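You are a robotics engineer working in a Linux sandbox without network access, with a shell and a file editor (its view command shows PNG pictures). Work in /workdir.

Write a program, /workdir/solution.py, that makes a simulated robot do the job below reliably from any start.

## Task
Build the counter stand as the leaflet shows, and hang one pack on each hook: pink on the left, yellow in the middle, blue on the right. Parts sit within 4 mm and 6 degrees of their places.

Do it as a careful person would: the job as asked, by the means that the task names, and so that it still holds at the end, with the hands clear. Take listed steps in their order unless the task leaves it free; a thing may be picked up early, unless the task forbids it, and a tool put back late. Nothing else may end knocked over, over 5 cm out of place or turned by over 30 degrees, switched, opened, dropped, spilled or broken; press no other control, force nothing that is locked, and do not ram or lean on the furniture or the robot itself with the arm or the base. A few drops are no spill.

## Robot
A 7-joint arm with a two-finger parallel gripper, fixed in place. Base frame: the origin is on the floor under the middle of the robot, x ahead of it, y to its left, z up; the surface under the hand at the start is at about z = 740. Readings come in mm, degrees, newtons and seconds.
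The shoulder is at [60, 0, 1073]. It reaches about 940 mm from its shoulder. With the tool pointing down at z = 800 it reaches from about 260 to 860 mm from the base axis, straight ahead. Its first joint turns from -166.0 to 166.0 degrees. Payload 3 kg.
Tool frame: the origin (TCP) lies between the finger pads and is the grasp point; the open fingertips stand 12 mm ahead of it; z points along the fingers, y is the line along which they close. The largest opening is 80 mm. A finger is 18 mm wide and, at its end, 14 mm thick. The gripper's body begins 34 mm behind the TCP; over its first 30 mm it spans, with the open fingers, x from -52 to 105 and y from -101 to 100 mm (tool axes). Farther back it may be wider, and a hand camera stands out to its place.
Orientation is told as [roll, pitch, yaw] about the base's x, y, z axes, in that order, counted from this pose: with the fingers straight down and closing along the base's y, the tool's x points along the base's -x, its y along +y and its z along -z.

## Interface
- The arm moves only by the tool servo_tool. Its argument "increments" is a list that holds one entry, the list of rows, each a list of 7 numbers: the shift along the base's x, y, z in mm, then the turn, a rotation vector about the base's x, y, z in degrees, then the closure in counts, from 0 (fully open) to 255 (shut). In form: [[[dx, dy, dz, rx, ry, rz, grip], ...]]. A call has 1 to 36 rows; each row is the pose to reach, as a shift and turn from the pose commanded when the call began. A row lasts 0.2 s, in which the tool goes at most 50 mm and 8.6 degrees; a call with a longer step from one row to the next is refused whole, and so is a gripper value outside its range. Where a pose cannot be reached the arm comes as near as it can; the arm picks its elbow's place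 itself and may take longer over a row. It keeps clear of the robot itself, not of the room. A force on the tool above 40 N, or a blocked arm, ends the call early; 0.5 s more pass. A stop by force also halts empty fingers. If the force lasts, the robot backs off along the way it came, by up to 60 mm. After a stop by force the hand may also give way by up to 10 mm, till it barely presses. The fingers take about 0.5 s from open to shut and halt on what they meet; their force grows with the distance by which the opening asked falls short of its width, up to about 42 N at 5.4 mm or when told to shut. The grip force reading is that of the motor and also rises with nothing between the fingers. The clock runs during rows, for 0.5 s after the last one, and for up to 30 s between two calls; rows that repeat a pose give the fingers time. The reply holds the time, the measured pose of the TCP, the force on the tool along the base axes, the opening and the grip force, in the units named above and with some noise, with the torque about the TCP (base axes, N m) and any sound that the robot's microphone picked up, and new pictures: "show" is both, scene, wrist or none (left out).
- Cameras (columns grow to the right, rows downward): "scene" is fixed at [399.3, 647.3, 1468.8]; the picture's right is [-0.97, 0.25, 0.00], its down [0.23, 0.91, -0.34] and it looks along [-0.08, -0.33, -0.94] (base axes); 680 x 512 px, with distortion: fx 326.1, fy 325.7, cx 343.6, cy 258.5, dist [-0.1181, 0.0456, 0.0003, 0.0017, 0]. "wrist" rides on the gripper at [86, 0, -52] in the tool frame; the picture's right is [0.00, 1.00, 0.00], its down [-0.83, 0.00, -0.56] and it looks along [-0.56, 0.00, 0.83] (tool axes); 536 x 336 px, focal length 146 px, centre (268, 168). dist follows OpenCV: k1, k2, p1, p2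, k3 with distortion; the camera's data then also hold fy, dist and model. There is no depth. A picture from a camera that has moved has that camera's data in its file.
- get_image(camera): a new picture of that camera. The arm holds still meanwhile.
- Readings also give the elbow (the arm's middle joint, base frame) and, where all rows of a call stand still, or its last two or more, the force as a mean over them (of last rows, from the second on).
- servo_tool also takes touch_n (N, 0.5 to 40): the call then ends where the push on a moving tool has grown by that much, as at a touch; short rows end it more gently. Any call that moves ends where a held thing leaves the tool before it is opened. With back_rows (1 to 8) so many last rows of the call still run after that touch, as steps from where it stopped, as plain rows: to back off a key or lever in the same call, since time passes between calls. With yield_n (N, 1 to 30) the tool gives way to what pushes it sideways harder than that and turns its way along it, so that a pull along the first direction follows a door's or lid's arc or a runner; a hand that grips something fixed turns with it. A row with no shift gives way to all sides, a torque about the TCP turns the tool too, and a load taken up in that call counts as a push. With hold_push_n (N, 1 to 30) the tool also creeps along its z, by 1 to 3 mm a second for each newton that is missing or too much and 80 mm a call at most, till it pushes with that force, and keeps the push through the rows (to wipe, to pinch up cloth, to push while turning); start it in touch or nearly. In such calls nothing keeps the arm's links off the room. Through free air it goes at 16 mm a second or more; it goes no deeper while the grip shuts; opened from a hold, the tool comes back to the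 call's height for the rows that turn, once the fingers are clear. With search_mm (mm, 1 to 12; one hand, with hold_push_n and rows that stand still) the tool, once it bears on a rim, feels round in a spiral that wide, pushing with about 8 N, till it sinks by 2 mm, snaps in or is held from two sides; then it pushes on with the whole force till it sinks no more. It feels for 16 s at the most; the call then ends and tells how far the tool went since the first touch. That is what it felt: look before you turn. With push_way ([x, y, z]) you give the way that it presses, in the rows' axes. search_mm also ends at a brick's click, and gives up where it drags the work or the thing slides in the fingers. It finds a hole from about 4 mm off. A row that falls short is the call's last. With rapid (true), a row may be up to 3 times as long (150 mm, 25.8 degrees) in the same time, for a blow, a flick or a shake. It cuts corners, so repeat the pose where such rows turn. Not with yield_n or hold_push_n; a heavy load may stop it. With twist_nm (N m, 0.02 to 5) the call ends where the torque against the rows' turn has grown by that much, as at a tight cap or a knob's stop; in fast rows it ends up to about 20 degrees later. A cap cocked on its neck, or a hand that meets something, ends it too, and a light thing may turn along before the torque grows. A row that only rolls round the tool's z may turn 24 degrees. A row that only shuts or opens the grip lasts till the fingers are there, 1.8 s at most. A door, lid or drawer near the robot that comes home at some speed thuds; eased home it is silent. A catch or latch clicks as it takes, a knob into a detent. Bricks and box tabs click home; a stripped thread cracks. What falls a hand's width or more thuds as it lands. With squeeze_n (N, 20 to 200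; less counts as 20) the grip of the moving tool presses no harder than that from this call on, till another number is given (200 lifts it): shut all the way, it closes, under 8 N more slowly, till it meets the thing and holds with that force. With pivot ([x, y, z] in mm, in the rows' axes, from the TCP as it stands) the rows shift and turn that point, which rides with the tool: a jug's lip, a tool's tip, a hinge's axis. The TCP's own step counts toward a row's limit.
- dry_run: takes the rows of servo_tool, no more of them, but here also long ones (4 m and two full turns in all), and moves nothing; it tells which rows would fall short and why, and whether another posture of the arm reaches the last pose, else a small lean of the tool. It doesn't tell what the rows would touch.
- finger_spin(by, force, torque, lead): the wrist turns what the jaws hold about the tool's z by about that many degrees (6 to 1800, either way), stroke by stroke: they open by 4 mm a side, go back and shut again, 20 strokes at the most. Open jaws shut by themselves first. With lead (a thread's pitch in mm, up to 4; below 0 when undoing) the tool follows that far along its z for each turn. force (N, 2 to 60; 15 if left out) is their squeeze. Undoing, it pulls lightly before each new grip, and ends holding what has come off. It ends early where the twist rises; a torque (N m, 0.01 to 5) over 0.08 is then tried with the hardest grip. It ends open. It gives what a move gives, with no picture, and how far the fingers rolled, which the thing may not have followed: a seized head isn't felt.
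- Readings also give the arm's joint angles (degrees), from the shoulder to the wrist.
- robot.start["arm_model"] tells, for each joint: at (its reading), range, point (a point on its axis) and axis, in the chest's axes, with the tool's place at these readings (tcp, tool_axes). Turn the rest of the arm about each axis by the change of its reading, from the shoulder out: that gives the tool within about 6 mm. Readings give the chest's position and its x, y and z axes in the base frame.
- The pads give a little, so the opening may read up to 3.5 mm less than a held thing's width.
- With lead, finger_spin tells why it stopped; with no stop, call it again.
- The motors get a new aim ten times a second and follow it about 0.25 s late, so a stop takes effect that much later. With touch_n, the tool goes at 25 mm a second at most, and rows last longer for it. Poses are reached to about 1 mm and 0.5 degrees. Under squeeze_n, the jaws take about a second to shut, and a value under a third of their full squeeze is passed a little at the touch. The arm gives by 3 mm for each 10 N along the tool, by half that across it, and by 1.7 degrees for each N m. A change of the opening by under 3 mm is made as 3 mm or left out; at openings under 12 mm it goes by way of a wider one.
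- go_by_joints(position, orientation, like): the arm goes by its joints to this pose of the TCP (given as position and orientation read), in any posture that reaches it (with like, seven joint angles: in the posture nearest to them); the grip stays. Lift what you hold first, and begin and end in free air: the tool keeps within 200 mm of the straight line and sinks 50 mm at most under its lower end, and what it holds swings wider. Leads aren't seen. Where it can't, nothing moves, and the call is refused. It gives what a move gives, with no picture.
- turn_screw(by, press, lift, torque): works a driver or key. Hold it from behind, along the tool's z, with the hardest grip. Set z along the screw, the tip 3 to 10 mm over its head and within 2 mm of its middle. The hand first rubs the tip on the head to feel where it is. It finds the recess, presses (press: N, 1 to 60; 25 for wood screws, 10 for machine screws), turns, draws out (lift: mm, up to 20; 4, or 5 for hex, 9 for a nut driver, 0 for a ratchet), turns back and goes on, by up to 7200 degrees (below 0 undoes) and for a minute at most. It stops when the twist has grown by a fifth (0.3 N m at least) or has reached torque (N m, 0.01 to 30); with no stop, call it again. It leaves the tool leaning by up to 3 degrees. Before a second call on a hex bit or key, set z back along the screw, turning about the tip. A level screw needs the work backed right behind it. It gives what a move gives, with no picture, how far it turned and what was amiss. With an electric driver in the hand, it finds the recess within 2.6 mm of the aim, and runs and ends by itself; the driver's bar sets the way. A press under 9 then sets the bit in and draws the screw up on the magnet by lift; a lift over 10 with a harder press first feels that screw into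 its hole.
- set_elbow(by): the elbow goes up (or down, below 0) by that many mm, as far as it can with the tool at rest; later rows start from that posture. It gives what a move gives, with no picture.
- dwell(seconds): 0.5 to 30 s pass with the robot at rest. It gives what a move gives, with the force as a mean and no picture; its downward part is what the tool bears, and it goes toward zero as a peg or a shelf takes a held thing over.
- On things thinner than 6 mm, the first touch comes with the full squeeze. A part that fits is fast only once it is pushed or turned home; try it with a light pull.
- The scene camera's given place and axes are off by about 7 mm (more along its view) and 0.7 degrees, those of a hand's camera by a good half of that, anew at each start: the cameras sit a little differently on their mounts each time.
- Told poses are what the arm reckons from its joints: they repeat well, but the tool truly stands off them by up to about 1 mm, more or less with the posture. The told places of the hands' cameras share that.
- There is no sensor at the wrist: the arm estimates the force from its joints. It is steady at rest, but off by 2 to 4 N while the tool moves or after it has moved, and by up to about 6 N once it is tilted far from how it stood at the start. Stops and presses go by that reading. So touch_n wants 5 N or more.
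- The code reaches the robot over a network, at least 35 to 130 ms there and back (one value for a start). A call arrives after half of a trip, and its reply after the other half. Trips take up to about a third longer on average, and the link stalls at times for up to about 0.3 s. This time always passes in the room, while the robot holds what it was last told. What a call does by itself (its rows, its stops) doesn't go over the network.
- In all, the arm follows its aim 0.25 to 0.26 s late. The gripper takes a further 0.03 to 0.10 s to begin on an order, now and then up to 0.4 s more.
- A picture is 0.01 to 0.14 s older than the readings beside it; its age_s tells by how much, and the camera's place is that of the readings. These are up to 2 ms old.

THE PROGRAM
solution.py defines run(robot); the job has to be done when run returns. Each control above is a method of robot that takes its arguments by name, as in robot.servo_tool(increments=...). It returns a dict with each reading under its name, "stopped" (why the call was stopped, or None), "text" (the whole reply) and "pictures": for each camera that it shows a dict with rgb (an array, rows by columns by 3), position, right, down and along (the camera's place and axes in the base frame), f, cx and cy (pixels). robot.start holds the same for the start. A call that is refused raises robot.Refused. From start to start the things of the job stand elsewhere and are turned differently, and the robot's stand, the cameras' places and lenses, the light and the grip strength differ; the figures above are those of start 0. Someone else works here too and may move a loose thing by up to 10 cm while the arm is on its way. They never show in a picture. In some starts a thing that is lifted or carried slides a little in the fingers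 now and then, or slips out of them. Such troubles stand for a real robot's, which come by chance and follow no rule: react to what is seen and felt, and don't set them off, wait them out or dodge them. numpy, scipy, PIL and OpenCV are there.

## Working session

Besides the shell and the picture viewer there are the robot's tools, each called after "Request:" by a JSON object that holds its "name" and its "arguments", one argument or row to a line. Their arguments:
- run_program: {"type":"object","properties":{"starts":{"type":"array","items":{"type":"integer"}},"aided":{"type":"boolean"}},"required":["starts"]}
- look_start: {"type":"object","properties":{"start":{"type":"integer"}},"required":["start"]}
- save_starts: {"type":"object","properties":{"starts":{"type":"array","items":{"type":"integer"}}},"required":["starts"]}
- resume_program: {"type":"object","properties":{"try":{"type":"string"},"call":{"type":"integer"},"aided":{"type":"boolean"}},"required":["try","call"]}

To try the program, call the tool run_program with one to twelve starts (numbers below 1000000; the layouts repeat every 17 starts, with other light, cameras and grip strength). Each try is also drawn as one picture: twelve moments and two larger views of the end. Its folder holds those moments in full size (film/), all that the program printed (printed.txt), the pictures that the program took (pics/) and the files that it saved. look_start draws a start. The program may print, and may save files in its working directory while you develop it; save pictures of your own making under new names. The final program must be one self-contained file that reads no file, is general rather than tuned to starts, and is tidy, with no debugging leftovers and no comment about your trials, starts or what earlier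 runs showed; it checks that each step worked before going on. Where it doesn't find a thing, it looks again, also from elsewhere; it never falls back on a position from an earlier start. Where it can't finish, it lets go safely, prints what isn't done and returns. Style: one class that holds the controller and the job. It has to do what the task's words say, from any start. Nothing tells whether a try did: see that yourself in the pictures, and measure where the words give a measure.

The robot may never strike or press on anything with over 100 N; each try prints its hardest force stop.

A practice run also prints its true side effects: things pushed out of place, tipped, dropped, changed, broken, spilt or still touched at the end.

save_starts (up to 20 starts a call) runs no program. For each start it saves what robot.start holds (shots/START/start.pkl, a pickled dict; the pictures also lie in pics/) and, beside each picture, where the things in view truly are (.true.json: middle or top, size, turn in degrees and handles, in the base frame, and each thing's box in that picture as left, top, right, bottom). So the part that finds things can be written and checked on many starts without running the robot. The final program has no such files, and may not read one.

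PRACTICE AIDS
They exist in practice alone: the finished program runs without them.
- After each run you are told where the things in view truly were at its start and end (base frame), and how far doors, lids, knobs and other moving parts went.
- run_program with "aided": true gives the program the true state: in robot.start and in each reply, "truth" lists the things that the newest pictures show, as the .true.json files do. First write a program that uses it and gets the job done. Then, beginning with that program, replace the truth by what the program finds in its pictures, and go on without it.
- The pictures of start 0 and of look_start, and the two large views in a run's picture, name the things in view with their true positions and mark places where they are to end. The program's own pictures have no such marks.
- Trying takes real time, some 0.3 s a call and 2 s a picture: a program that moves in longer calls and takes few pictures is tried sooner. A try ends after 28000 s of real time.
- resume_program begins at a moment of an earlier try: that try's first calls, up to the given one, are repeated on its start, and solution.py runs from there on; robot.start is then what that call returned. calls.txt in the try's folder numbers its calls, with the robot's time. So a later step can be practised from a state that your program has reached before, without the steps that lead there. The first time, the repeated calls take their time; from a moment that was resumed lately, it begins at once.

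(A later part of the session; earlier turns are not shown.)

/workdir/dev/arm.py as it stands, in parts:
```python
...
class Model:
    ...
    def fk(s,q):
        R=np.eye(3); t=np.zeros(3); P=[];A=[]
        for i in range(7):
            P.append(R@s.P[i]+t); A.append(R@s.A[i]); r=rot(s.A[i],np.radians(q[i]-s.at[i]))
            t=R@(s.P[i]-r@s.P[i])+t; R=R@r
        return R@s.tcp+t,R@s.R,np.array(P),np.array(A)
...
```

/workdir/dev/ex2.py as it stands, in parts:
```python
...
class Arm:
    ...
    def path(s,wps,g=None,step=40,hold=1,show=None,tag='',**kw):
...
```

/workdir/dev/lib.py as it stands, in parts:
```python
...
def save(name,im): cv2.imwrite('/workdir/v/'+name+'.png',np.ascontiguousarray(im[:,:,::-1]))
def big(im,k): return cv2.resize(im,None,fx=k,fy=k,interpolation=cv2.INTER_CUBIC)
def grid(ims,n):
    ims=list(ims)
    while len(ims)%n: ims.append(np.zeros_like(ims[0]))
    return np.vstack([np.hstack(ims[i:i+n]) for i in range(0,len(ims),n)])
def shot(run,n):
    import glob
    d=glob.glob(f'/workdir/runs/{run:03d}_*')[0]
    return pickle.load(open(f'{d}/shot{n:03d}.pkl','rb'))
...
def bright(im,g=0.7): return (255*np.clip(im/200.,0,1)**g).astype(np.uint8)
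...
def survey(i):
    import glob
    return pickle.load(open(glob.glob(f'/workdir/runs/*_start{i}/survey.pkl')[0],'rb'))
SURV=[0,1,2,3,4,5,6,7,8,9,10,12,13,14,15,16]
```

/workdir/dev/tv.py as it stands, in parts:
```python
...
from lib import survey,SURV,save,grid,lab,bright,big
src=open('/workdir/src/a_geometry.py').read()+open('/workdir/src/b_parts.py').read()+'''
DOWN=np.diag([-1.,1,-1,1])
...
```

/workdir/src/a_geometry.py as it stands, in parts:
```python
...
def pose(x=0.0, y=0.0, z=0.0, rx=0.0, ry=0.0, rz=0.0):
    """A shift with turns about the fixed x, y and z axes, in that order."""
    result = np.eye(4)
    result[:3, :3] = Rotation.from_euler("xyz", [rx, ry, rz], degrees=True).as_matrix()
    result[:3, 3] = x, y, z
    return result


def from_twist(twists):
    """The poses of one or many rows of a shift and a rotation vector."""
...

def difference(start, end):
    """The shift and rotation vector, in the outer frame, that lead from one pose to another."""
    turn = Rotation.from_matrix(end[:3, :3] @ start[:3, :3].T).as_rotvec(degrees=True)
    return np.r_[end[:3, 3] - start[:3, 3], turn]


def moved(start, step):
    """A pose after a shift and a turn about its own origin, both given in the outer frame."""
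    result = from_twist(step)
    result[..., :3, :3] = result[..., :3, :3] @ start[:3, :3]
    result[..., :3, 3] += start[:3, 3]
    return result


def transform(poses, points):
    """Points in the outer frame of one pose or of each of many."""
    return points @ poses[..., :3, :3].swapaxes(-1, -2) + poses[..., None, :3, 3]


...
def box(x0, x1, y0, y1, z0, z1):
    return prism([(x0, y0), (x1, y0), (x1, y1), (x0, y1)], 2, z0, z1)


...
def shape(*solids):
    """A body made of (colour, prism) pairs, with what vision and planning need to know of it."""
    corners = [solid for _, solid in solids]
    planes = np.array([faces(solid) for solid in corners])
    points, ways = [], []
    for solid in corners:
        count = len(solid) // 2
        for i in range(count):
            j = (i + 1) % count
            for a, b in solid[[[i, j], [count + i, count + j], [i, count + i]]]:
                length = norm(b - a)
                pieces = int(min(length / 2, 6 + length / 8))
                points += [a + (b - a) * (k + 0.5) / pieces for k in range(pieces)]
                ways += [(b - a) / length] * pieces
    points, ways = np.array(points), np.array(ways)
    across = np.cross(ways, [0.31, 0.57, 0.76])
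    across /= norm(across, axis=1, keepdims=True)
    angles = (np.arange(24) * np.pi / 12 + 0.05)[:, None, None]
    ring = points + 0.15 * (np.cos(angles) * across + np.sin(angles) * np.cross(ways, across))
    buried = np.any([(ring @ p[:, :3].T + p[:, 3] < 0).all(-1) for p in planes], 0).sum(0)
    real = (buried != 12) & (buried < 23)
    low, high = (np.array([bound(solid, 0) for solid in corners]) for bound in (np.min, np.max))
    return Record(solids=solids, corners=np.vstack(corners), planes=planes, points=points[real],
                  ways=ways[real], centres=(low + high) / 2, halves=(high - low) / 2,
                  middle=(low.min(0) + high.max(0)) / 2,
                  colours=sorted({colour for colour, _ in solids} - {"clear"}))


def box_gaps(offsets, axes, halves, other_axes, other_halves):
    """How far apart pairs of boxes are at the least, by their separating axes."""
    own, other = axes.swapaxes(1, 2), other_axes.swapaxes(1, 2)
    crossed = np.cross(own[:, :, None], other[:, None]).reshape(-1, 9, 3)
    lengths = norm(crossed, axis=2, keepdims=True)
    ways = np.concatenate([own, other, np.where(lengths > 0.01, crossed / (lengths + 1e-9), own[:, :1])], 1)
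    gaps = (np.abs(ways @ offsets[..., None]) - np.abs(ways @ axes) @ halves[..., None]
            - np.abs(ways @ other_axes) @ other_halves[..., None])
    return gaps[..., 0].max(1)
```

View /workdir/runs/007_start4/film.png

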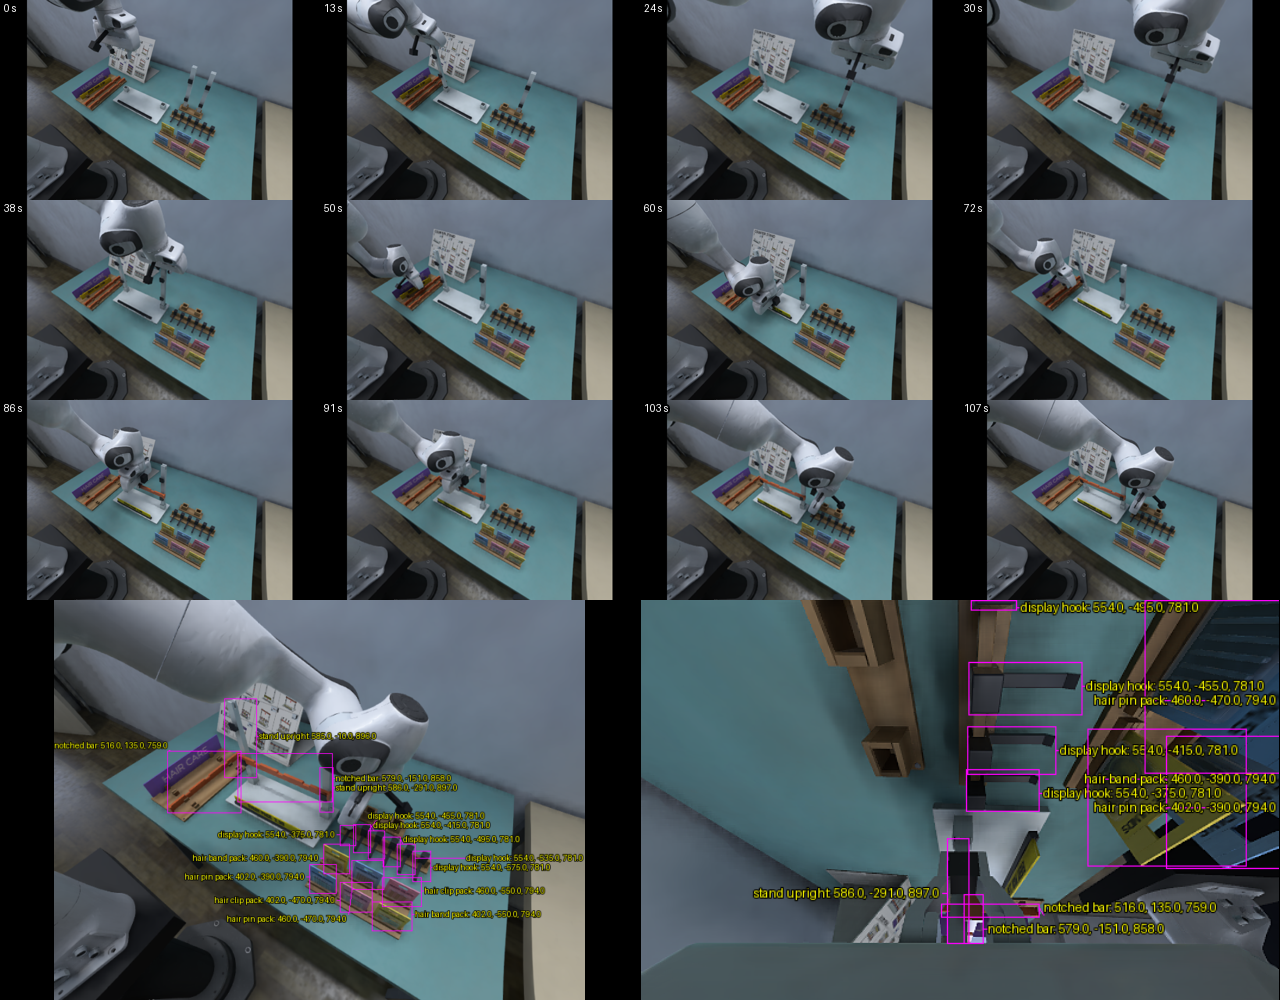

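```bash
cd /workdir; python3 - <<'E'
import pickle,sys
sys.path.insert(0,'dev')
from lib import *
o=shot(7,20); print(o['text']); print(o['truth'][:3]); print(o.keys())
print([ (t['name']) for t in shot(7,18)['truth']])
d=survey(4); print([t['name'] for t in d['L'][0]['truth']]); print(d['L'][0]['truth'][0])
E
head -c 1200 runs/007_start4/calls.txt; ls v | head -50
```

```text
clock: 92.5
position: [578.4, -150.9, 903.2]
orientation: [0.1, 0.1, -89.9]
ft_force: [0.0, 2.1, -1.0]
ft_torque: [-0.2, 0.09, 0.04]
opening: 20.2
finger_force: 0.1
joint angles: [-11.6, 12.9, -4.6, 129.3, 1.8, 37.8, 72.4]
elbow: [205.9, -36.9, 1363.1]
joints allow a turn about the tool's z of: [50.0, -290.0]
chest position: [-0.0, -0.0, 1073.0]
chest axes: [[1.0, 0.0, 0.0], [0.0, 1.0, 0.0], [0.0, 0.0, 1.0]]
[{'name': 'stand upright', 'centre': [585.0, -10.0, 896.0], 'size': [20.0, 29.0, 285.0], 'yaw': -90.0, 'tilt': 0, 'foot_top_z': [754.0, 1039.0]}, {'name': 'stand upright', 'centre': [585.0, -290.0, 896.0], 'size': [20.0, 29.0, 285.0], 'yaw': -90.0, 'tilt': 0, 'foot_top_z': [754.0, 1039.0]}, {'name': 'notched bar', 'centre': [579.0, -150.0, 858.0], 'size': [314.0, 16.0, 22.0], 'yaw': -90.0, 'tilt': 0, 'foot_top_z': [847.0, 869.0]}]
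dict_keys(['stopped', 'text', 'clock', 'position', 'orientation', 'ft_force', 'ft_torque', 'opening', 'finger_force', 'joint angles', 'elbow', "joints allow a turn about the tool's z of", 'chest position', 'chest axes', 'truth', 'pictures', 'tag'])
['stand upright', 'notched bar', 'display hook', 'hair clip pack', 'display hook', 'hair band pack', 'display hook', 'hair pin pack', 'notched bar', 'display hook', 'hair clip pack', 'display hook', 'hair band pack', 'display hook', 'hair pin pack', 'price strip']
['stand upright', 'stand upright', 'notched bar', 'display hook', 'hair clip pack', 'display hook', 'hair band pack', 'display hook', 'hair pin pack', 'notched bar', 'display hook', 'hair clip pack', 'display hook', 'hair band pack', 'display hook', 'hair pin pack']
{'name': 'stand upright', 'centre': [650.0, -400.0, 890.0], 'size': [20.0, 29.0, 285.0], 'yaw': -90.0, 'tilt': 0, 'foot_top_z': [748.0, 1033.0]}
1 2.8 s servo_tool
2 6.0 s servo_tool
3 7.3 s servo_tool
4 8.7 s servo_tool
5 13.1 s servo_tool
6 16.1 s servo_tool
7 17.1 s servo_tool
8 18.5 s servo_tool
9 19.9 s servo_tool
10 23.7 s servo_tool
11 26.9 s servo_tool
12 28.2 s servo_tool
13 29.6 s servo_tool
14 32.6 s servo_tool
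15 35.7 s servo_tool
16 36.7 s servo_tool
17 38.1 s servo_tool
18 39.5 s servo_tool
19 44.1 s servo_tool
20 45.5 s servo_tool
21 48.4 s servo_tool
22 49.8 s servo_tool
23 50.9 s servo_tool
24 56.3 s servo_tool
25 60.0 s servo_tool
26 61.1 s servo_tool
27 62.1 s servo_tool
28 64.2 s servo_tool
29 65.6 s servo_tool
30 70.2 s servo_tool
31 72.2 s servo_tool
32 75.4 s servo_tool
33 76.7 s servo_tool
34 77.9 s servo_tool
35 82.5 s servo_tool
36 85.7 s servo_tool
37 86.9 s servo_tool
38 88.7 s servo_tool
39 89.7 s servo_tool
40 91.1 s servo_tool
41 92.5 s servo_tool
42 97.1 s servo_tool
43 100.7 s servo_tool
44 102.0 s servo_tool
45 103.3 s servo_tool
46 104.3 s servo_tool
47 107.1 s servo_tool
a.png
b.png
c.png
m0.png
m1.png
m2.png
s0.png
```

```bash
cd /workdir; grep -l -E "set_elbow|go_by_joints" runs/*/solution.py; for r in runs/00[2-8]*; do echo $r; grep -n -E "set_elbow|go_by_joints" $r/solution.py | cut -c1-250; done; cat runs/008_start1/printed.txt | cut -c1-250 | tail -30
```

```text
runs/008_start1/solution.py
runs/008_start18/solution.py
runs/002_start14
runs/003_start4
runs/004_start4
runs/005_start4
runs/006_start4
runs/007_start4
runs/008_start1
38:        r=robot.go_by_joints(position=p,orientation=o,**({'like':like} if like else {})); a.last=r; a.sync()
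48:        t=time.time(); r=robot.set_elbow(by=by); print('elbow',by,round(time.time()-t,1),r['text'].replace('\n',' | ')); a.last=r
runs/008_start18
38:        r=robot.go_by_joints(position=p,orientation=o,**({'like':like} if like else {})); a.last=r; a.sync()
48:        t=time.time(); r=robot.set_elbow(by=by); print('elbow',by,round(time.time()-t,1),r['text'].replace('\n',' | ')); a.last=r
move [ 400.  150. 1080.] err [ 0.3 -0.2 -0.1] [0.5, -64.9, 89.3] F [-0.4, -2.1, 0.0] open 80.0 None [54.1, -50.0, -52.6, 161.9, 37.3, 46.4, -105.1]
move [ 300.  150. 1080.] err [-0.1 -0.4  0.4] [0.1, -64.9, 129.7] F [2.3, -2.6, 0.2] open 80.0 None [61.1, -49.0, -58.0, 155.4, 21.3, 80.9, -113.9]
move [ 500.  300. 1080.] err [-0.5  0.3  0.4] [0.1, -64.9, 129.7] F [1.3, -2.1, 0.2] open 80.0 None [129.0, -34.3, -103.2, 115.1, 30.5, 75.6, -114.3]
GJ [450, 400, 1080] [0, 0, 45] [45, 0, 0, 115, 0, 65, 0] real 2.2
clock: 11.8 | position: [450.4, 399.6, 1079.9] | orientation: [0.0, 0.0, 44.9] | ft_force: [-0.7, 0.1, 1.3] | ft_torque: [-0.12, -0.15, 0.13] | opening: 80.0 | finger_force: 0.1 | joint angles: [56.4, 1.5, -10.8, 115.3, 0.4, 63.1, 0.5] | elbow: [122.
GJ [450, 400, 1080] [0, 0, 45] [10, 0, 35, 115, 0, 65, 0] real 1.8
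clock: 13.8 | position: [449.8, 400.1, 1080.0] | orientation: [0.1, 0.0, 45.0] | ft_force: [-0.4, 0.1, -0.5] | ft_torque: [-0.11, -0.04, 0.04] | opening: 80.0 | finger_force: 0.1 | joint angles: [30.5, 1.5, 15.3, 115.4, -0.4, 63.1, 1.1] | elbow: [124
GJ [650, 100, 1080] [0, 0, 135] [-10, 20, 20, 95, 0, 65, -120] real 2.7
clock: 17.5 | position: [650.0, 99.3, 1079.7] | orientation: [0.0, -0.3, 135.1] | ft_force: [0.0, 1.8, -0.1] | ft_torque: [-0.25, 0.14, 0.06] | opening: 80.0 | finger_force: 0.2 | joint angles: [-0.7, 8.5, 10.7, 106.5, -1.4, 65.3, -124.6] | elbow: [1
GJ [650, 100, 1080] [0, 0, -45] [10, 20, 0, 95, 0, 65, 60] real 3.9
clock: 22.4 | position: [650.1, 99.7, 1079.5] | orientation: [-0.1, 0.0, -44.9] | ft_force: [-0.9, -0.2, 0.2] | ft_torque: [-0.18, 0.02, -0.16] | opening: 80.0 | finger_force: 0.0 | joint angles: [14.6, 8.4, -5.3, 106.6, 0.7, 65.2, 54.0] | elbow: [18
elbow -10 1.3 clock: 24.2 | position: [649.7, 100.2, 1079.9] | orientation: [0.0, 0.0, -45.0] | ft_force: [-0.1, -0.3, 0.9] | ft_torque: [-0.24, -0.05, -0.1] | opening: 80.0 | finger_force: 0.1 | joint angles: [62.5, 14.6, -57.3, 106.3, 13.4, 66.3, 4
elbow 10 1.4 clock: 25.6 | position: [649.6, 100.3, 1080.1] | orientation: [-0.1, 0.0, -44.9] | ft_force: [-0.1, -0.4, 0.4] | ft_torque: [-0.1, 0.04, -0.07] | opening: 80.0 | finger_force: 0.1 | joint angles: [40.2, 9.8, -32.4, 106.5, 5.7, 65.4, 50.7
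move [550. 300. 900.] err [ 50.  -80.4  90.2] [5.5, -0.8, -46.9] F [-0.9, -0.1, 0.0] open 80.0 stopped in row 6: the force on the tool passed its limit at 45 N (the readings are from after the stop); the commanded pose is now the measured one [46.9, 
Traceback (most recent call last):
  File "solution.py", line 54, in run
    t=time.time(); a.last=robot.servo_tool(increments=[[[*map(float,e),*map(float,w),0]]]); print('corr',np.round(e,1),np.round(w,1),'->',np.round(np.array(a.last['position'])-tgt,1),a.last['orientation'],a.last['clock'],round(time.time()-t,2))
                          ~~~~~~~~~~~~~~~~^^^^^^^^^^^^^^^^^^^^^^^^^^^^^^^^^^^^^^^^^^^^^^^^
Refused: row 1 steps farther than a row can; nothing movedgrep: runs/002_start14/solution.py: No such file or directory
grep: runs/003_start4/solution.py: No such file or directory
```

```bash
cd /workdir; sed -n 1,60p runs/008_start1/solution.py | cut -c1-260; grep -E "^(move|corr)" runs/008_start18/printed.txt | cut -c1-150 | head -60
```

```text
import numpy as np, pickle
from scipy.spatial.transform import Rotation as Rot
R0=np.diag([-1.,1.,-1.])
def rpy(r,p,y): return Rot.from_euler('xyz',[r,p,y],degrees=True).as_matrix()@R0
class Arm:
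    def __init__(s,robot):
        s.r=robot; s.last=robot.start; s.p=np.array(robot.start['position'],float); s.R=rpy(*robot.start['orientation']); s.g=0; s.n=0
    def sync(s):
        s.p=np.array(s.last['position'],float); s.R=rpy(*s.last['orientation'])
    def move(s,p=None,R=None,g=None,step=45,hold=1,show=None,verbose=False,**kw):
        p=s.p if p is None else np.array(p,float); R=s.R if R is None else R
        if g is not None: s.g=g
        d=p-s.p; w=Rot.from_matrix(R@s.R.T).as_rotvec(degrees=True)
        n=int(max(1,np.ceil(np.linalg.norm(d)/step),np.ceil(np.linalg.norm(w)/8)))
        rows=[[*(d*k/n),*(w*k/n),s.g] for k in range(1,n+1)]
        rows+= [rows[-1]]*hold
        if show: kw['show']=show
        o=s.r.servo_tool(increments=[[[float(x) for x in r] for r in rows]],**kw)
        s.last=o; s.p=p; s.R=R
        err=np.array(o['position'])-p
        print('move',np.round(p,1),'err',np.round(err,1),o['orientation'],'F',o['ft_force'],'open',o['opening'],o['stopped'],o['joint angles'])
        if verbose: print(o['text'])
        if o['stopped'] or np.linalg.norm(err)>3: s.sync()
        return o
    def cam(s,C,pitch=0,yaw=0,**kw):
        R=rpy(0,pitch,yaw)
        return s.shot(np.array(C,float)-R@np.array([86.,0,-52]),R,**kw)
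    def shot(s,p=None,R=None,name=None,show='wrist',**kw):
        o=s.move(p,R,show=show,hold=2,**kw)
        s.n+=1
        pickle.dump({k:o[k] for k in o},open(f'shot{s.n:03d}.pkl','wb'))
        return o
import time
def run(robot):
    a=Arm(robot)
    def gj(p,o,like=None):
        t=time.time()
        r=robot.go_by_joints(position=p,orientation=o,**({'like':like} if like else {})); a.last=r; a.sync()
        print('GJ',p,o,like,'real',round(time.time()-t,1)); print(r['text'].replace('\n',' | '))
    a.shot([400,150,1080],rpy(0,-65,90))
    a.shot([300,150,1080],rpy(0,-65,130))
    a.shot([500,300,1080],rpy(0,-65,130))
    gj([450,400,1080],[0,0,45],[45,0,0,115,0,65,0])
    gj([450,400,1080],[0,0,45],[10,0,35,115,0,65,0])
    gj([650,100,1080],[0,0,135],[-10,20,20,95,0,65,-120])
    gj([650,100,1080],[0,0,-45],[10,20,0,95,0,65,60])
    for by in (-10,10):
        t=time.time(); r=robot.set_elbow(by=by); print('elbow',by,round(time.time()-t,1),r['text'].replace('\n',' | ')); a.last=r
    a.sync()
    for tgt in ([550,300,900],[500,350,950],[600,250,980]):
        a.move(tgt,rpy(0,0,-45))
        for k in range(3):
            e=np.array(tgt)-a.last['position']; w=Rot.from_matrix(rpy(0,0,-45)@rpy(*a.last['orientation']).T).as_rotvec(degrees=True)
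            t=time.time(); a.last=robot.servo_tool(increments=[[[*map(float,e),*map(float,w),0]]]); print('corr',np.round(e,1),np.round(w,1),'->',np.round(np.array(a.last['position'])-tgt,1),a.last['orientation'],a.last['clock'],round(time.time()-t,2))
        a.sync()
    t=time.time(); r=robot.get_image(camera='wrist'); print(time.time()-t,r['text'],r.keys())
    t=time.time(); r=robot.get_image(camera='scene'); print(time.time()-t,r['text'])
    t=time.time(); r=robot.dry_run(increments=[[[500,0,0,0,0,0,0]]]); print(time.time()-t,r)
    t=time.time(); r=robot.dwell(seconds=10); print(time.time()-t,r['text'])
move [ 400.  150. 1080.] err [ 0.1 -0.5 -0.2] [-0.3, -64.9, 90.0] F [2.1, -1.9, 2.2] open 80.0 None [42.4, -40.6, -41.4, 160.4, 50.2, 54.6, -114.6]
move [ 300.  150. 1080.] err [-0.3 -0.5 -0.6] [-0.2, -65.2, 130.3] F [2.9, -1.7, 0.3] open 80.0 None [49.4, -37.5, -47.3, 154.2, 30.5, 86.9, -124.5]
move [ 500.  300. 1080.] err [-0.1  0.1 -0.5] [-0.2, -65.2, 130.3] F [2.1, -3.2, 0.9] open 80.0 None [63.2, 19.5, -54.1, 110.6, 65.6, 105.9, -136.3]
move [550. 300. 900.] err [ 48.1 -77.8  87.6] [6.3, -0.7, -47.3] F [0.9, 1.7, -1.2] open 80.0 stopped in row 6: the force on the tool passed its limit
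```

```bash
cd /workdir; python3 - <<'E'
import sys; sys.path.insert(0,'/workdir/dev')
from lib import *
d=survey(4); L=d['L']
ims=[bright(o['pictures']['wrist']['rgb'][::-1,::-1]) for o in L[1:5]]
d=survey(14); L=d['L']
ims+=[bright(o['pictures']['wrist']['rgb'][::-1,::-1]) for o in (L[1],L[4])]
save('a',big(grid(ims,2),1.3))
E
```

```text
(no output)
```

View /workdir/v/a.png

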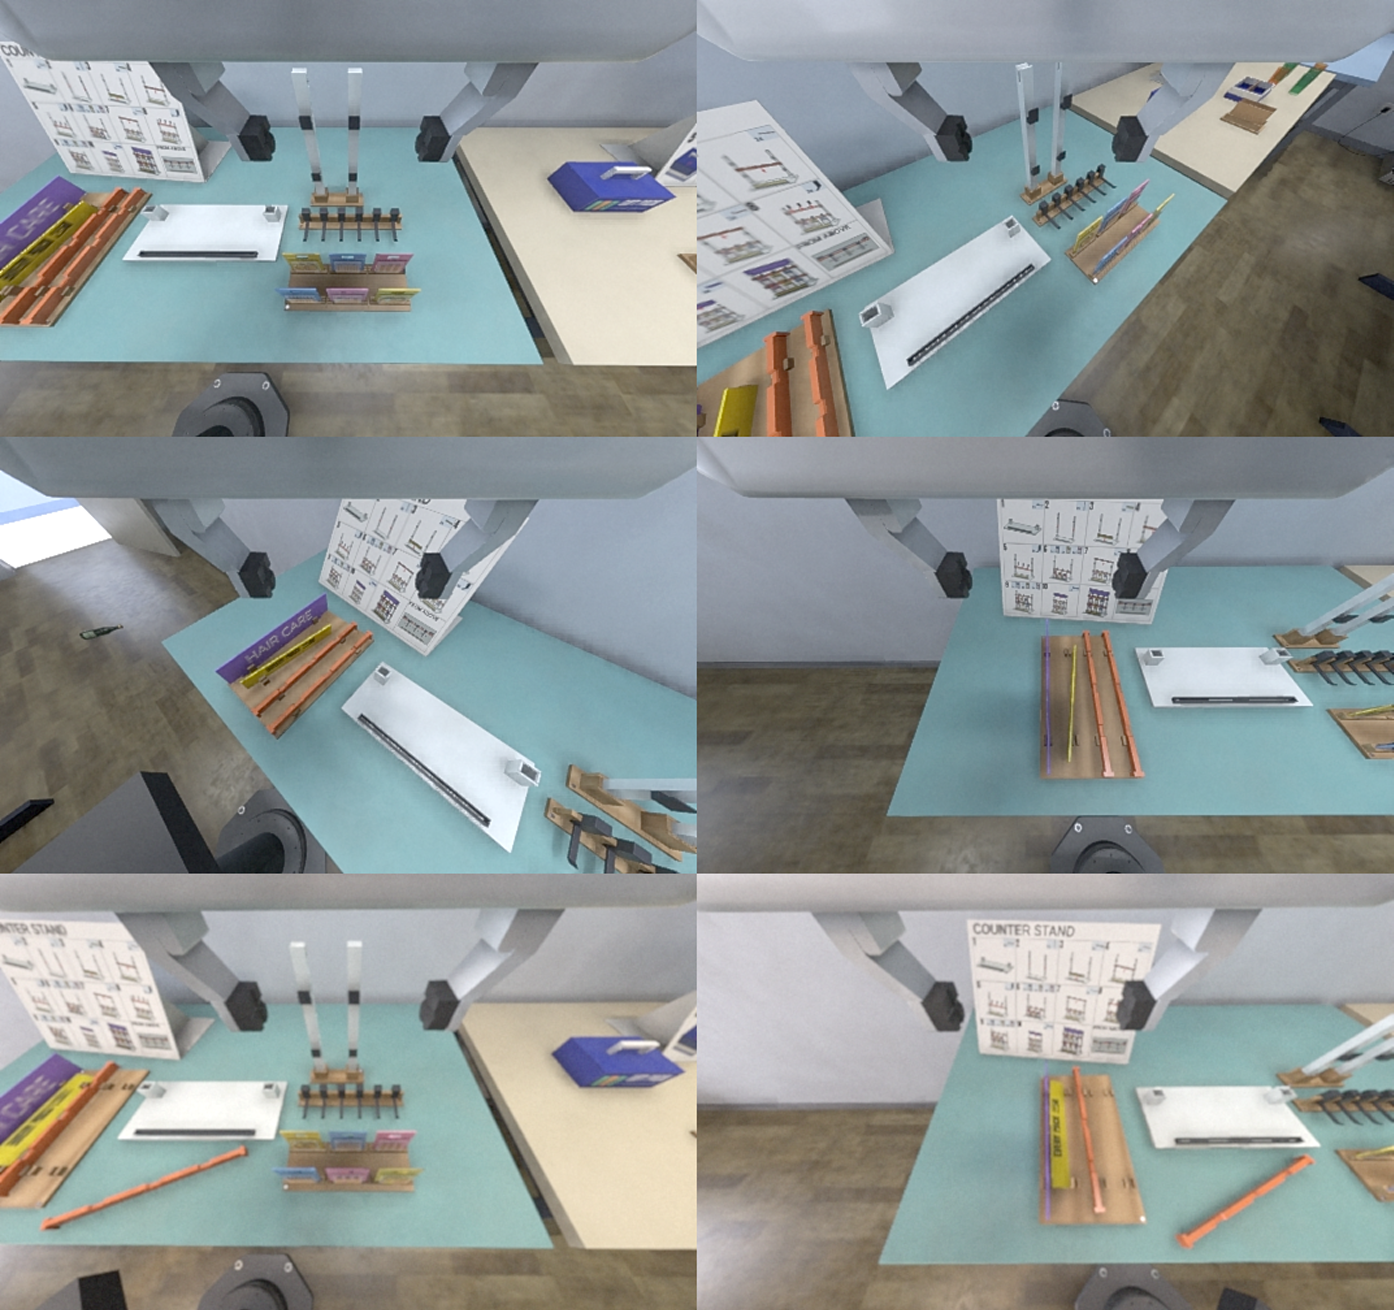

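```bash
cd /workdir; python3 - <<'E'
import re
s=open('src/a_geometry.py').read()
s=s.replace('''def difference(start, end):
    """The shift and rotation vector, in the outer frame, that lead from one pose to another."""
    turn = Rotation.from_matrix(end[:3, :3] @ start[:3, :3].T).as_rotvec(degrees=True)
    return np.r_[end[:3, 3] - start[:3, 3], turn]
''','''def difference(start, end):
    """The shift and rotation vector, in the outer frame, that lead from one pose to another."""
    turn = Rotation.from_matrix(end[..., :3, :3] @ start[..., :3, :3].swapaxes(-1, -2))
    return np.concatenate([end[..., :3, 3] - start[..., :3, 3], turn.as_rotvec(degrees=True)], -1)
''')
s=s.replace('''def transform(poses''','''def interpolate(corners, shift, turn, pause=False):
    """Poses along straight legs, in steps no longer than given; a pause repeats each sharp corner."""
    poses, heading = [corners[0]], np.zeros(3)
    for start, end in zip(corners, corners[1:]):
        leg = difference(start, end)
        count = int(np.ceil(max(norm(leg[:3]) / shift, norm(leg[3:]) / turn) - 0.01))
        if pause and count and norm(heading) > 10 and heading @ leg[:3] < 0.8 * norm(heading) * norm(leg[:3]):
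            poses.append(start)
        if count:
            poses.extend(moved(start, np.outer(np.arange(1, count + 1) / count, leg)))
            heading = leg[:3] / count
    return np.array(poses)


def transform(poses''')
s=s.replace('''                  middle=(low.min(0) + high.max(0)) / 2,
''','''                  middle=(low.min(0) + high.max(0)) / 2, size=high.max(0) - low.min(0),
''')
i=s.index('def box_gaps')
s=s[:i]+'''def point_gaps(offsets, halves):
    """How far points lie outside upright boxes, given from the boxes' centres."""
    return norm(np.maximum(np.abs(offsets) - halves, 0), axis=-1)


def box_gaps(offsets, axes, halves, upright_halves):
    """How far turned boxes are from upright ones at the least, by their separating axes."""
    own = axes.swapaxes(1, 2)
    crossed = np.cross(own[:, :, None], np.eye(3)).reshape(-1, 9, 3)
    lengths = norm(crossed, axis=2, keepdims=True)
    crossed = np.where(lengths > 0.01, crossed / (lengths + 1e-9), own[:, :1])
    ways = np.concatenate([own, np.broadcast_to(np.eye(3), own.shape), crossed], 1)
    gaps = (np.abs(ways @ offsets[..., None]) - np.abs(ways @ axes) @ halves[..., None]
            - np.abs(ways) @ upright_halves[..., None])
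    return gaps[..., 0].max(1)


def obstacle(place, *bounds):
    low, high = np.reshape(bounds, (3, 2)).T
    middle, size = (low + high) / 2, high - low
    return Record(pose=place, shape=Record(middle=middle, size=size, centres=middle[None], halves=size[None] / 2))


'''
open('src/a_geometry.py','w').write(s)
E
cat > src/b2_robot.py <<'E'

# The tool with its fingers straight down and its camera towards -x.
DOWN = np.diag([-1.0, 1.0, -1.0, 1.0])

# Balls that cover the arm: sideways, lengthways and radius on the forearm, from the wrist; and
# outwards, along the tool and radius on the wrist.
FOREARM = np.array([(55, 0, 55), (80, 0, 50), (90, -55, 40), (85, -95, 36), (70, -135, 38), (45, -180, 48),
                    (0, -220, 60), (0, -300, 60), (0, -380, 62)])
WRIST = np.array([(0, 0, 52), (44, 0, 50), (88, -35, 48), (88, 10, 48), (88, 55, 47), (88, 85, 45)])

ROOMY = 20.0
CLUTTER = 42.0


def hand_solids(opening):
    """The hand in the tool's frame: its body, its fingers and what stands out above them."""
    gap = opening / 2
    solids = [box(-21, 21, -101, 101, -62, -34)]
    for s in SIDES:
        solids += [box(-9, 9, s * gap, s * (gap + 15), -6, 12), box(-10, 10, s * (gap + 3), s * (gap + 21), -14, -6),
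                   box(-10.5, 10.5, s * (gap + 7), s * (gap + 26), -34, -14)]
    return np.array(solids + [box(-31, 31, -101, 101, -105, -55), box(-52, -28, -16, 16, -92, -45),
                              box(72, 105, -15, 15, -80, -42), box(28, 72, -15, 15, -100, -60),
                              box(-25, 25, -100, 105, -145, -105)])

E
cat > src/d_motion.py <<'E'

    # ------------------------------------------------------------------ the arm's model

    def _chain(self, joints):
        """For rows of joint angles: the tool's pose, and each joint's point and axis."""
        arm = self.arm
        turns = Rotation.from_rotvec(((joints - arm.zero)[..., None] * arm.axes).reshape(-1, 3), degrees=True)
        links = np.tile(np.eye(4), (len(joints), 8, 1, 1))
        links[:, 0] = inv(self.frame)
        links[:, 1:, :3, :3] = turns.as_matrix().reshape(-1, 7, 3, 3)
        links[:, 1:, :3, 3] = arm.points - (links[:, 1:, :3, :3] @ arm.points[..., None])[..., 0]
        for i in range(1, 8):
            links[:, i] = links[:, i - 1] @ links[:, i]
        points, axes = ((links[:, :7, :3, :3] @ rows[..., None])[..., 0] for rows in (arm.points, arm.axes))
        return links[:, 7] @ arm.tool, points + links[:, :7, :3, 3], axes

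    def _follow(self, paths, joints, free=np.ones(7)):
        """The joints, the arm's balls and any faults as the tool follows each of several paths."""
        tool, points, axes = self._chain(joints)
        record = []
        for targets in paths.swapaxes(0, 1):
            error = difference(tool, targets) * np.repeat([0.001, np.pi / 180], 3)
            effect = np.concatenate([np.cross(axes, tool[:, None, :3, 3] - points) / 1000, axes], 2) * free[:, None]
            step = effect @ np.linalg.solve(effect.swapaxes(1, 2) @ effect + 1e-5 * np.eye(6), error[..., None])
            joints = joints + np.clip(np.degrees(step[..., 0]), -25, 25)
            tool, points, axes = self._chain(joints)
            wrist, along = points[:, None, 4], tool[:, None, :3, 2]
            outwards = np.cross(axes[:, None, 5], along)
            balls = [wrist + FOREARM[:, :1] * axes[:, None, 5] + FOREARM[:, 1:2] * axes[:, None, 4],
                     wrist + WRIST[:, :1] * outwards + WRIST[:, 1:2] * along]
            faults = norm(tool[:, :3, 3] - targets[:, :3, 3], axis=1) > 5
            faults |= ((joints < self.arm.range[:, 0] + 3) | (joints > self.arm.range[:, 1] - 3)).any(1)
            record.append((joints, np.concatenate(balls, 1), faults))
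        return [np.stack(column, 1) for column in zip(*record)]

    def _posture(self, tools):
        """The joints that give these poses of the tool with the elbow at its highest."""
        joints = self.arm.zero * (1, 1, 0, 1, 0, 1, 1) + np.zeros((len(tools), 1))
        start = self._chain(joints[:1])[0][0]
        in_robot = self.frame @ tools
        joints[:, 0] = np.degrees(np.arctan2(in_robot[:, 1, 3], in_robot[:, 0, 3] - self.arm.points[0, 0]))
        across = (tools[:, :3, :3] @ start[:3, :3].T)
        yaw = np.degrees(np.arctan2(across[:, 1, 0] - across[:, 0, 1], across[:, 0, 0] + across[:, 1, 1]))
        joints[:, 6] += joints[:, 0] - self.arm.zero[0] - yaw
        starts = self._chain(joints)[0]
        legs = difference(starts, tools)
        paths = np.array([moved(start, np.outer(np.minimum(np.arange(1, 15) / 12, 1), leg))
                          for start, leg in zip(starts, legs)])
        joints = self._follow(paths, joints, np.array([1, 1, 0, 1, 1, 1, 1]))[0][:, -1]
        middle = self.arm.range[6].mean()
        joints[:, 6] = (joints[:, 6] - middle + 180) % 360 + middle - 180
        return joints

    def _clearance(self, paths, opening, bodies, joints=None, load=None):
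        """The gap that the hand, the arm and a load keep to the bodies at each step of each path."""
        count = max(map(len, paths))
        paths = np.array([path[np.minimum(np.arange(count), len(path) - 1)] for path in paths])
        joints = self._posture(paths[:, 0]) if joints is None else np.tile(joints, (len(paths), 1))
        _, balls, faults = self._follow(paths, joints)
        hand = hand_solids(opening)
        mounts = from_twist(np.pad(hand.mean(1), ((0, 0), (0, 3))))
        halves = np.ptp(hand, axis=1) / 2
        if load:
            mounts = np.vstack([mounts, self.grip @ from_twist(np.pad(load.shape.centres, ((0, 0), (0, 3))))])
            halves = np.vstack([halves, load.shape.halves])
        boxes = paths.reshape(-1, 1, 4, 4) @ mounts
        centres = np.concatenate([boxes[..., :3, 3], balls.reshape(len(boxes), -1, 3)], 1)
        radii = np.r_[norm(halves, axis=1), FOREARM[:, 2] + 4, WRIST[:, 2] + 2]
        gaps = np.full(centres.shape[:2], ROOMY)
        for body in bodies:
            local = transform(inv(body.pose), centres)
            step, part = np.nonzero(point_gaps(local - body.shape.middle, body.shape.size / 2) - radii < gaps)
            offsets = local[step, part, None] - body.shape.centres
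            near = point_gaps(offsets, body.shape.halves) - radii[part, None]
            pair, solid = np.nonzero((near < ROOMY) & (part < len(mounts))[:, None])
            near[pair, solid] = box_gaps(offsets[pair, solid], body.pose[:3, :3].T @ boxes[step[pair], part[pair], :3, :3],
                                         halves[part[pair]], body.shape.halves[solid])
            gaps[step, part] = np.minimum(gaps[step, part], near.min(1))
        return np.where(faults, -ROOMY, gaps.min(1).reshape(faults.shape))

    def _bodies(self, floor=0.0, without=None):
        """All that the arm has to keep clear of, above a floor."""
        to_stand = inv(self.frame)
        return [obstacle(np.eye(4), -330, 600, -900, 900, -100, floor),
                obstacle(to_stand @ pose(*self.arm.points[1]), -200, 110, -110, 110, -900, 100),
                obstacle(to_stand @ pose(*self.scene_camera), -45, 45, -45, 45, -25, 300),
                *(thing for thing in self.things if thing is not self.held and thing is not without)]

    def _routes(self, goal):
        """Ways through free air to a pose, as (length, knots, spin); a knot is a point and a share of the turn."""
        start = self.tool
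        (ax, ay, az), (bx, by, bz) = start[:3, 3], goal[:3, 3]
        turn = goal[:3, :3] @ start[:3, :3].T
        yaw = np.degrees(np.arctan2(turn[1, 0] - turn[0, 1], turn[0, 0] + turn[1, 1]))
        roll = self.reply["joint angles"][6] - self._posture(goal[None])[0, 6]
        spin = yaw + 360 * round((roll - yaw) / 360)
        routes = []
        heights = [max(az, bz) + rise for rise in (0, 35, 70, 120, 180, 240, 300, 360)]
        for height in heights[:2] + [height for height in heights[2:] if height < 480]:
            lanes = [[(ax, ay), (ax, ay), (bx, by), (bx, by)]]
            lanes += [[(ax, ay), (x, ay), (x, by), (bx, by)] for x in (-115, -165, -220)]
            for lane, shares in itertools.product(lanes, [(0, 1), (1, 1), (0, 0)]):
                knots = np.array([(ax, ay, az, 0), *np.c_[lane, np.full(4, height), (0, *shares, 1)], (bx, by, bz, 1)])
                routes.append((norm(np.diff(knots * (1, 1, 1, abs(spin)), axis=0), axis=1).sum(), knots, spin))
        return sorted(routes, key=lambda route: route[0])

    def _corners(self, goal, knots, spin):
        """The poses of a route, with enough of them to tell which way round the tool turns."""
        start, corners = self.tool, []
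        rest = difference(start, pose(rz=-spin) @ goal)[3:]
        for a, b in zip(knots, knots[1:]):
            for *point, share in np.linspace(a, b, 2 + int(abs(spin * (b[3] - a[3])) / 60))[1:]:
                corners.append(pose(rz=spin * share) @ moved(start, np.r_[0, 0, 0, rest * share]))
                corners[-1][:3, 3] = point
        return [start, *corners]

    def _plan(self, goal):
        """The poses of a short and roomy way to a goal, or None."""
        routes, best, least = self._routes(goal), None, np.inf
        while routes and routes[0][0] < least:
            batch, routes = routes[:16], routes[16:]
            corners = [self._corners(goal, knots, spin) for _, knots, spin in batch]
            paths = [interpolate(poses, 20, 7) for poses in corners]
            gaps = self._clearance(paths, max(self.opening, self.reply["opening"]), self._bodies(CLUTTER),
                                   self.reply["joint angles"], self.held)
            for (length, _, _), poses, path, gap in zip(batch, corners, paths, gaps):
                gap = gap[:len(path)]
                cost = length + 1.5 * ((ROOMY - gap) ** 2).sum()
                if gap.min() > max(min(gap[0], gap[-1], 6) - 2, -10) and cost < least:
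                    best, least = poses[1:], cost
        return best

    # ------------------------------------------------------------------ moving

    @staticmethod
    def _tool_in_robot(reply):
        return pose(*reply["position"], *reply["orientation"]) @ DOWN

    @property
    def tool(self):
        return inv(self.frame) @ self._tool_in_robot(self.reply)

    def _servo(self, poses, **options):
        """Sends one call's rows, and keeps track of what is held."""
        steps = difference(self._tool_in_robot(self.reply), self.frame @ poses)
        closure = round(255 * (1 - self.opening / 80))
        self.reply = self.robot.servo_tool(increments=[[[*step, closure] for step in steps.tolist()]], **options)
        if self.held:
            self.held.pose = self.tool @ self.grip
            if self.reply["opening"] < 0.3 * self.held_width:
                lost, self.held = self.held, None
                self.things.remove(lost)
                self.last_seen[lost.name] = lost.pose[:3, 3]
                raise RuntimeError(f"the {lost.name} slipped out of the fingers")

    def _run(self, corners, stride=40, **options):
        """Moves the tool through poses, and tells whether it came to the last one unhindered."""
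        rows = interpolate([self.tool, *corners], stride, 7.5, pause=True)
        rows = np.concatenate([rows[1:], rows[-1:]])
        while len(rows):
            turned = norm(difference(self.tool, rows[:36])[:, 3:], axis=1) > 165
            count = turned.argmax() if turned.any() else len(turned)
            self._servo(rows[:count], **options)
            if self.reply["stopped"] or norm(self.tool[:3, 3] - rows[count - 1, :3, 3]) > 5:
                return False
            rows = rows[count:]
        return True

    def _feel(self, corners, stride=5):
        """Moves slowly, stops at a touch, and tells whether there was none."""
        return self._run(corners, stride, touch_n=8)

    def _set_opening(self, opening):
        self.opening = opening
        self._servo(np.array([self.tool] * 3))

    def _raise_elbow(self):
        elbow = self._chain(self._posture(self.tool[None]))[1][0, 3]
        if norm(transform(self.frame, elbow[None]) - self.reply["elbow"]) > 35:
            self.reply = self.robot.set_elbow(by=100)

    def _travel(self, goal):
        """Goes through free air to a pose."""
        corners = self._plan(goal)
        if corners is None:
            raise RuntimeError("there is no free way")
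        if not self._run(corners, 30 if self.held else 42):
            raise RuntimeError("the arm was stopped on its way")
        self._raise_elbow()
E
cat > dev/t4.py <<'E'
import sys; sys.path.insert(0,'/workdir/dev')
from lib import *
import numpy as np
d=survey(4); print(d['L'][0]['arm_model']); print(d['L'][1]['elbow'],d['L'][1]['joint angles'])
from arm import Model
M=Model(d['L'][0]); p,R,P,A=M.fk(np.array(d['L'][1]['joint angles'])); print(P); print(A); print(np.cross(A[5],R[:,2]), (p-207*R[:,2]-P[4])/88)
for i in SURV:
    print(i,survey(i)['L'][0]['joint angles'], survey(i)['L'][0]['position'],survey(i)['L'][0]['orientation'])
E
python3 dev/t4.py
```

```text
{'at': [8.45, -13.09, -21.95, 130.64, -5.52, 61.67, -10.32], 'range': [[-164.0, 164.0], [-99.0, 99.0], [-164.0, 164.0], [6.0, 174.0], [-164.0, 164.0], [-33.0, 179.0], [-209.0, 119.0]], 'point': [[60.0, 0.0, 0.0], [60.0, 0.0, 0.0], [-10.8, -10.5, 307.8], [67.4, -30.1, 325.1], [436.8, -105.6, 215.0], [436.8, -105.6, 215.0], [523.3, -121.4, 107.9]], 'axis': [[0.0, 0.0, 1.0], [-0.1469, 0.9892, 0.0], [-0.2241, -0.0333, 0.974], [0.2238, 0.9709, 0.0847], [0.8657, -0.1581, -0.475], [0.1797, 0.9837, 0.0001], [-0.0004, 0.0002, -1.0]], 'slides': [False, False, False, False, False, False, False], 'tcp': [523.3, -121.4, 7.9], 'tool_axes': [[-1.0, 0.0006, 0.0004], [0.0006, 1.0, 0.0002], [-0.0004, 0.0002, -1.0]]}
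[158.0, -77.9, 1374.9] [-11.0, 9.6, -44.0, 107.4, 7.3, 65.9, -57.6]
[[  60.     0.  1073. ]
 [  60.     0.  1073. ]
 [ 111.7  -10.  1384.6]
 [ 158.2  -77.5 1374.7]
 [ 372.8 -395.9 1292.2]
 [ 372.8 -395.9 1292.2]
 [ 419.9 -470.1 1185. ]]
[[ 0.   0.   1. ]
 [ 0.2  1.   0. ]
 [ 0.2 -0.   1. ]
 [ 0.8  0.6 -0.1]
 [ 0.5 -0.8 -0.4]
 [ 0.8  0.5  0. ]
 [-0.   0.  -1. ]]
[-0.5  0.8  0. ] [ 0.5 -0.8 -0. ]
0 [48.2, -19.9, 0.6, 133.0, 0.1, 66.9, 48.7] [352.2, 333.6, 1115.9] [-0.1, 0.0, 0.0]
1 [-10.6, -37.7, -1.4, 154.3, -0.9, 63.4, -11.3] [393.0, -71.2, 1068.1] [0.1, 0.0, 0.0]
2 [-61.6, -13.6, -1.9, 127.6, -0.5, 66.0, -63.1] [273.0, -428.4, 1111.6] [0.0, 0.0, -0.1]
3 [-3.7, -30.9, -1.3, 145.3, -0.8, 65.6, -4.5] [438.7, -34.6, 1096.0] [0.0, 0.0, 0.0]
4 [8.4, -13.1, -21.9, 130.6, -5.5, 61.7, -10.3] [523.3, -121.4, 1080.7] [0.0, 0.0, 0.0]
5 [53.6, -3.1, 0.2, 125.4, 0.0, 57.8, 53.7] [368.5, 421.0, 1050.8] [0.0, 0.0, 0.1]
6 [-8.0, -20.8, -1.7, 137.5, -0.6, 63.3, -9.3] [486.4, -74.1, 1091.7] [0.0, 0.0, 0.0]
7 [52.5, -19.4, 0.2, 128.7, 0.1, 70.8, 52.7] [332.5, 358.6, 1142.4] [0.0, 0.1, 0.0]
8 [66.9, -14.1, 0.5, 131.1, 0.1, 63.0, 67.4] [240.6, 434.6, 1091.7] [0.0, 0.0, 0.0]
9 [-2.6, -13.9, -6.3, 135.8, -1.8, 58.0, -7.8] [516.4, -73.9, 1058.8] [0.0, 0.0, 0.0]
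10 [18.3, -18.4, -40.8, 122.6, -12.5, 72.0, -17.1] [490.0, -221.8, 1143.2] [0.0, 0.0, 0.0]
12 [-25.1, -39.6, -5.0, 148.9, -3.3, 70.5, -28.0] [352.1, -175.6, 1112.1] [0.0, -0.1, 0.1]
13 [-10.0, -19.4, -2.0, 142.8, -0.9, 56.6, -11.5] [477.7, -89.8, 1049.0] [-0.1, 0.0, 0.1]
14 [-5.2, -17.6, -15.0, 129.8, -4.9, 67.4, -17.7] [487.6, -170.7, 1119.5] [0.0, 0.0, 0.0]
15 [9.2, -22.9, 1.2, 136.4, 0.5, 66.6, 10.0] [478.5, 77.8, 1111.8] [0.0, 0.1, 0.1]
16 [25.2, -37.6, 2.9, 141.2, 1.8, 76.4, 27.1] [369.2, 170.8, 1156.3] [0.0, 0.0, 0.0]
```

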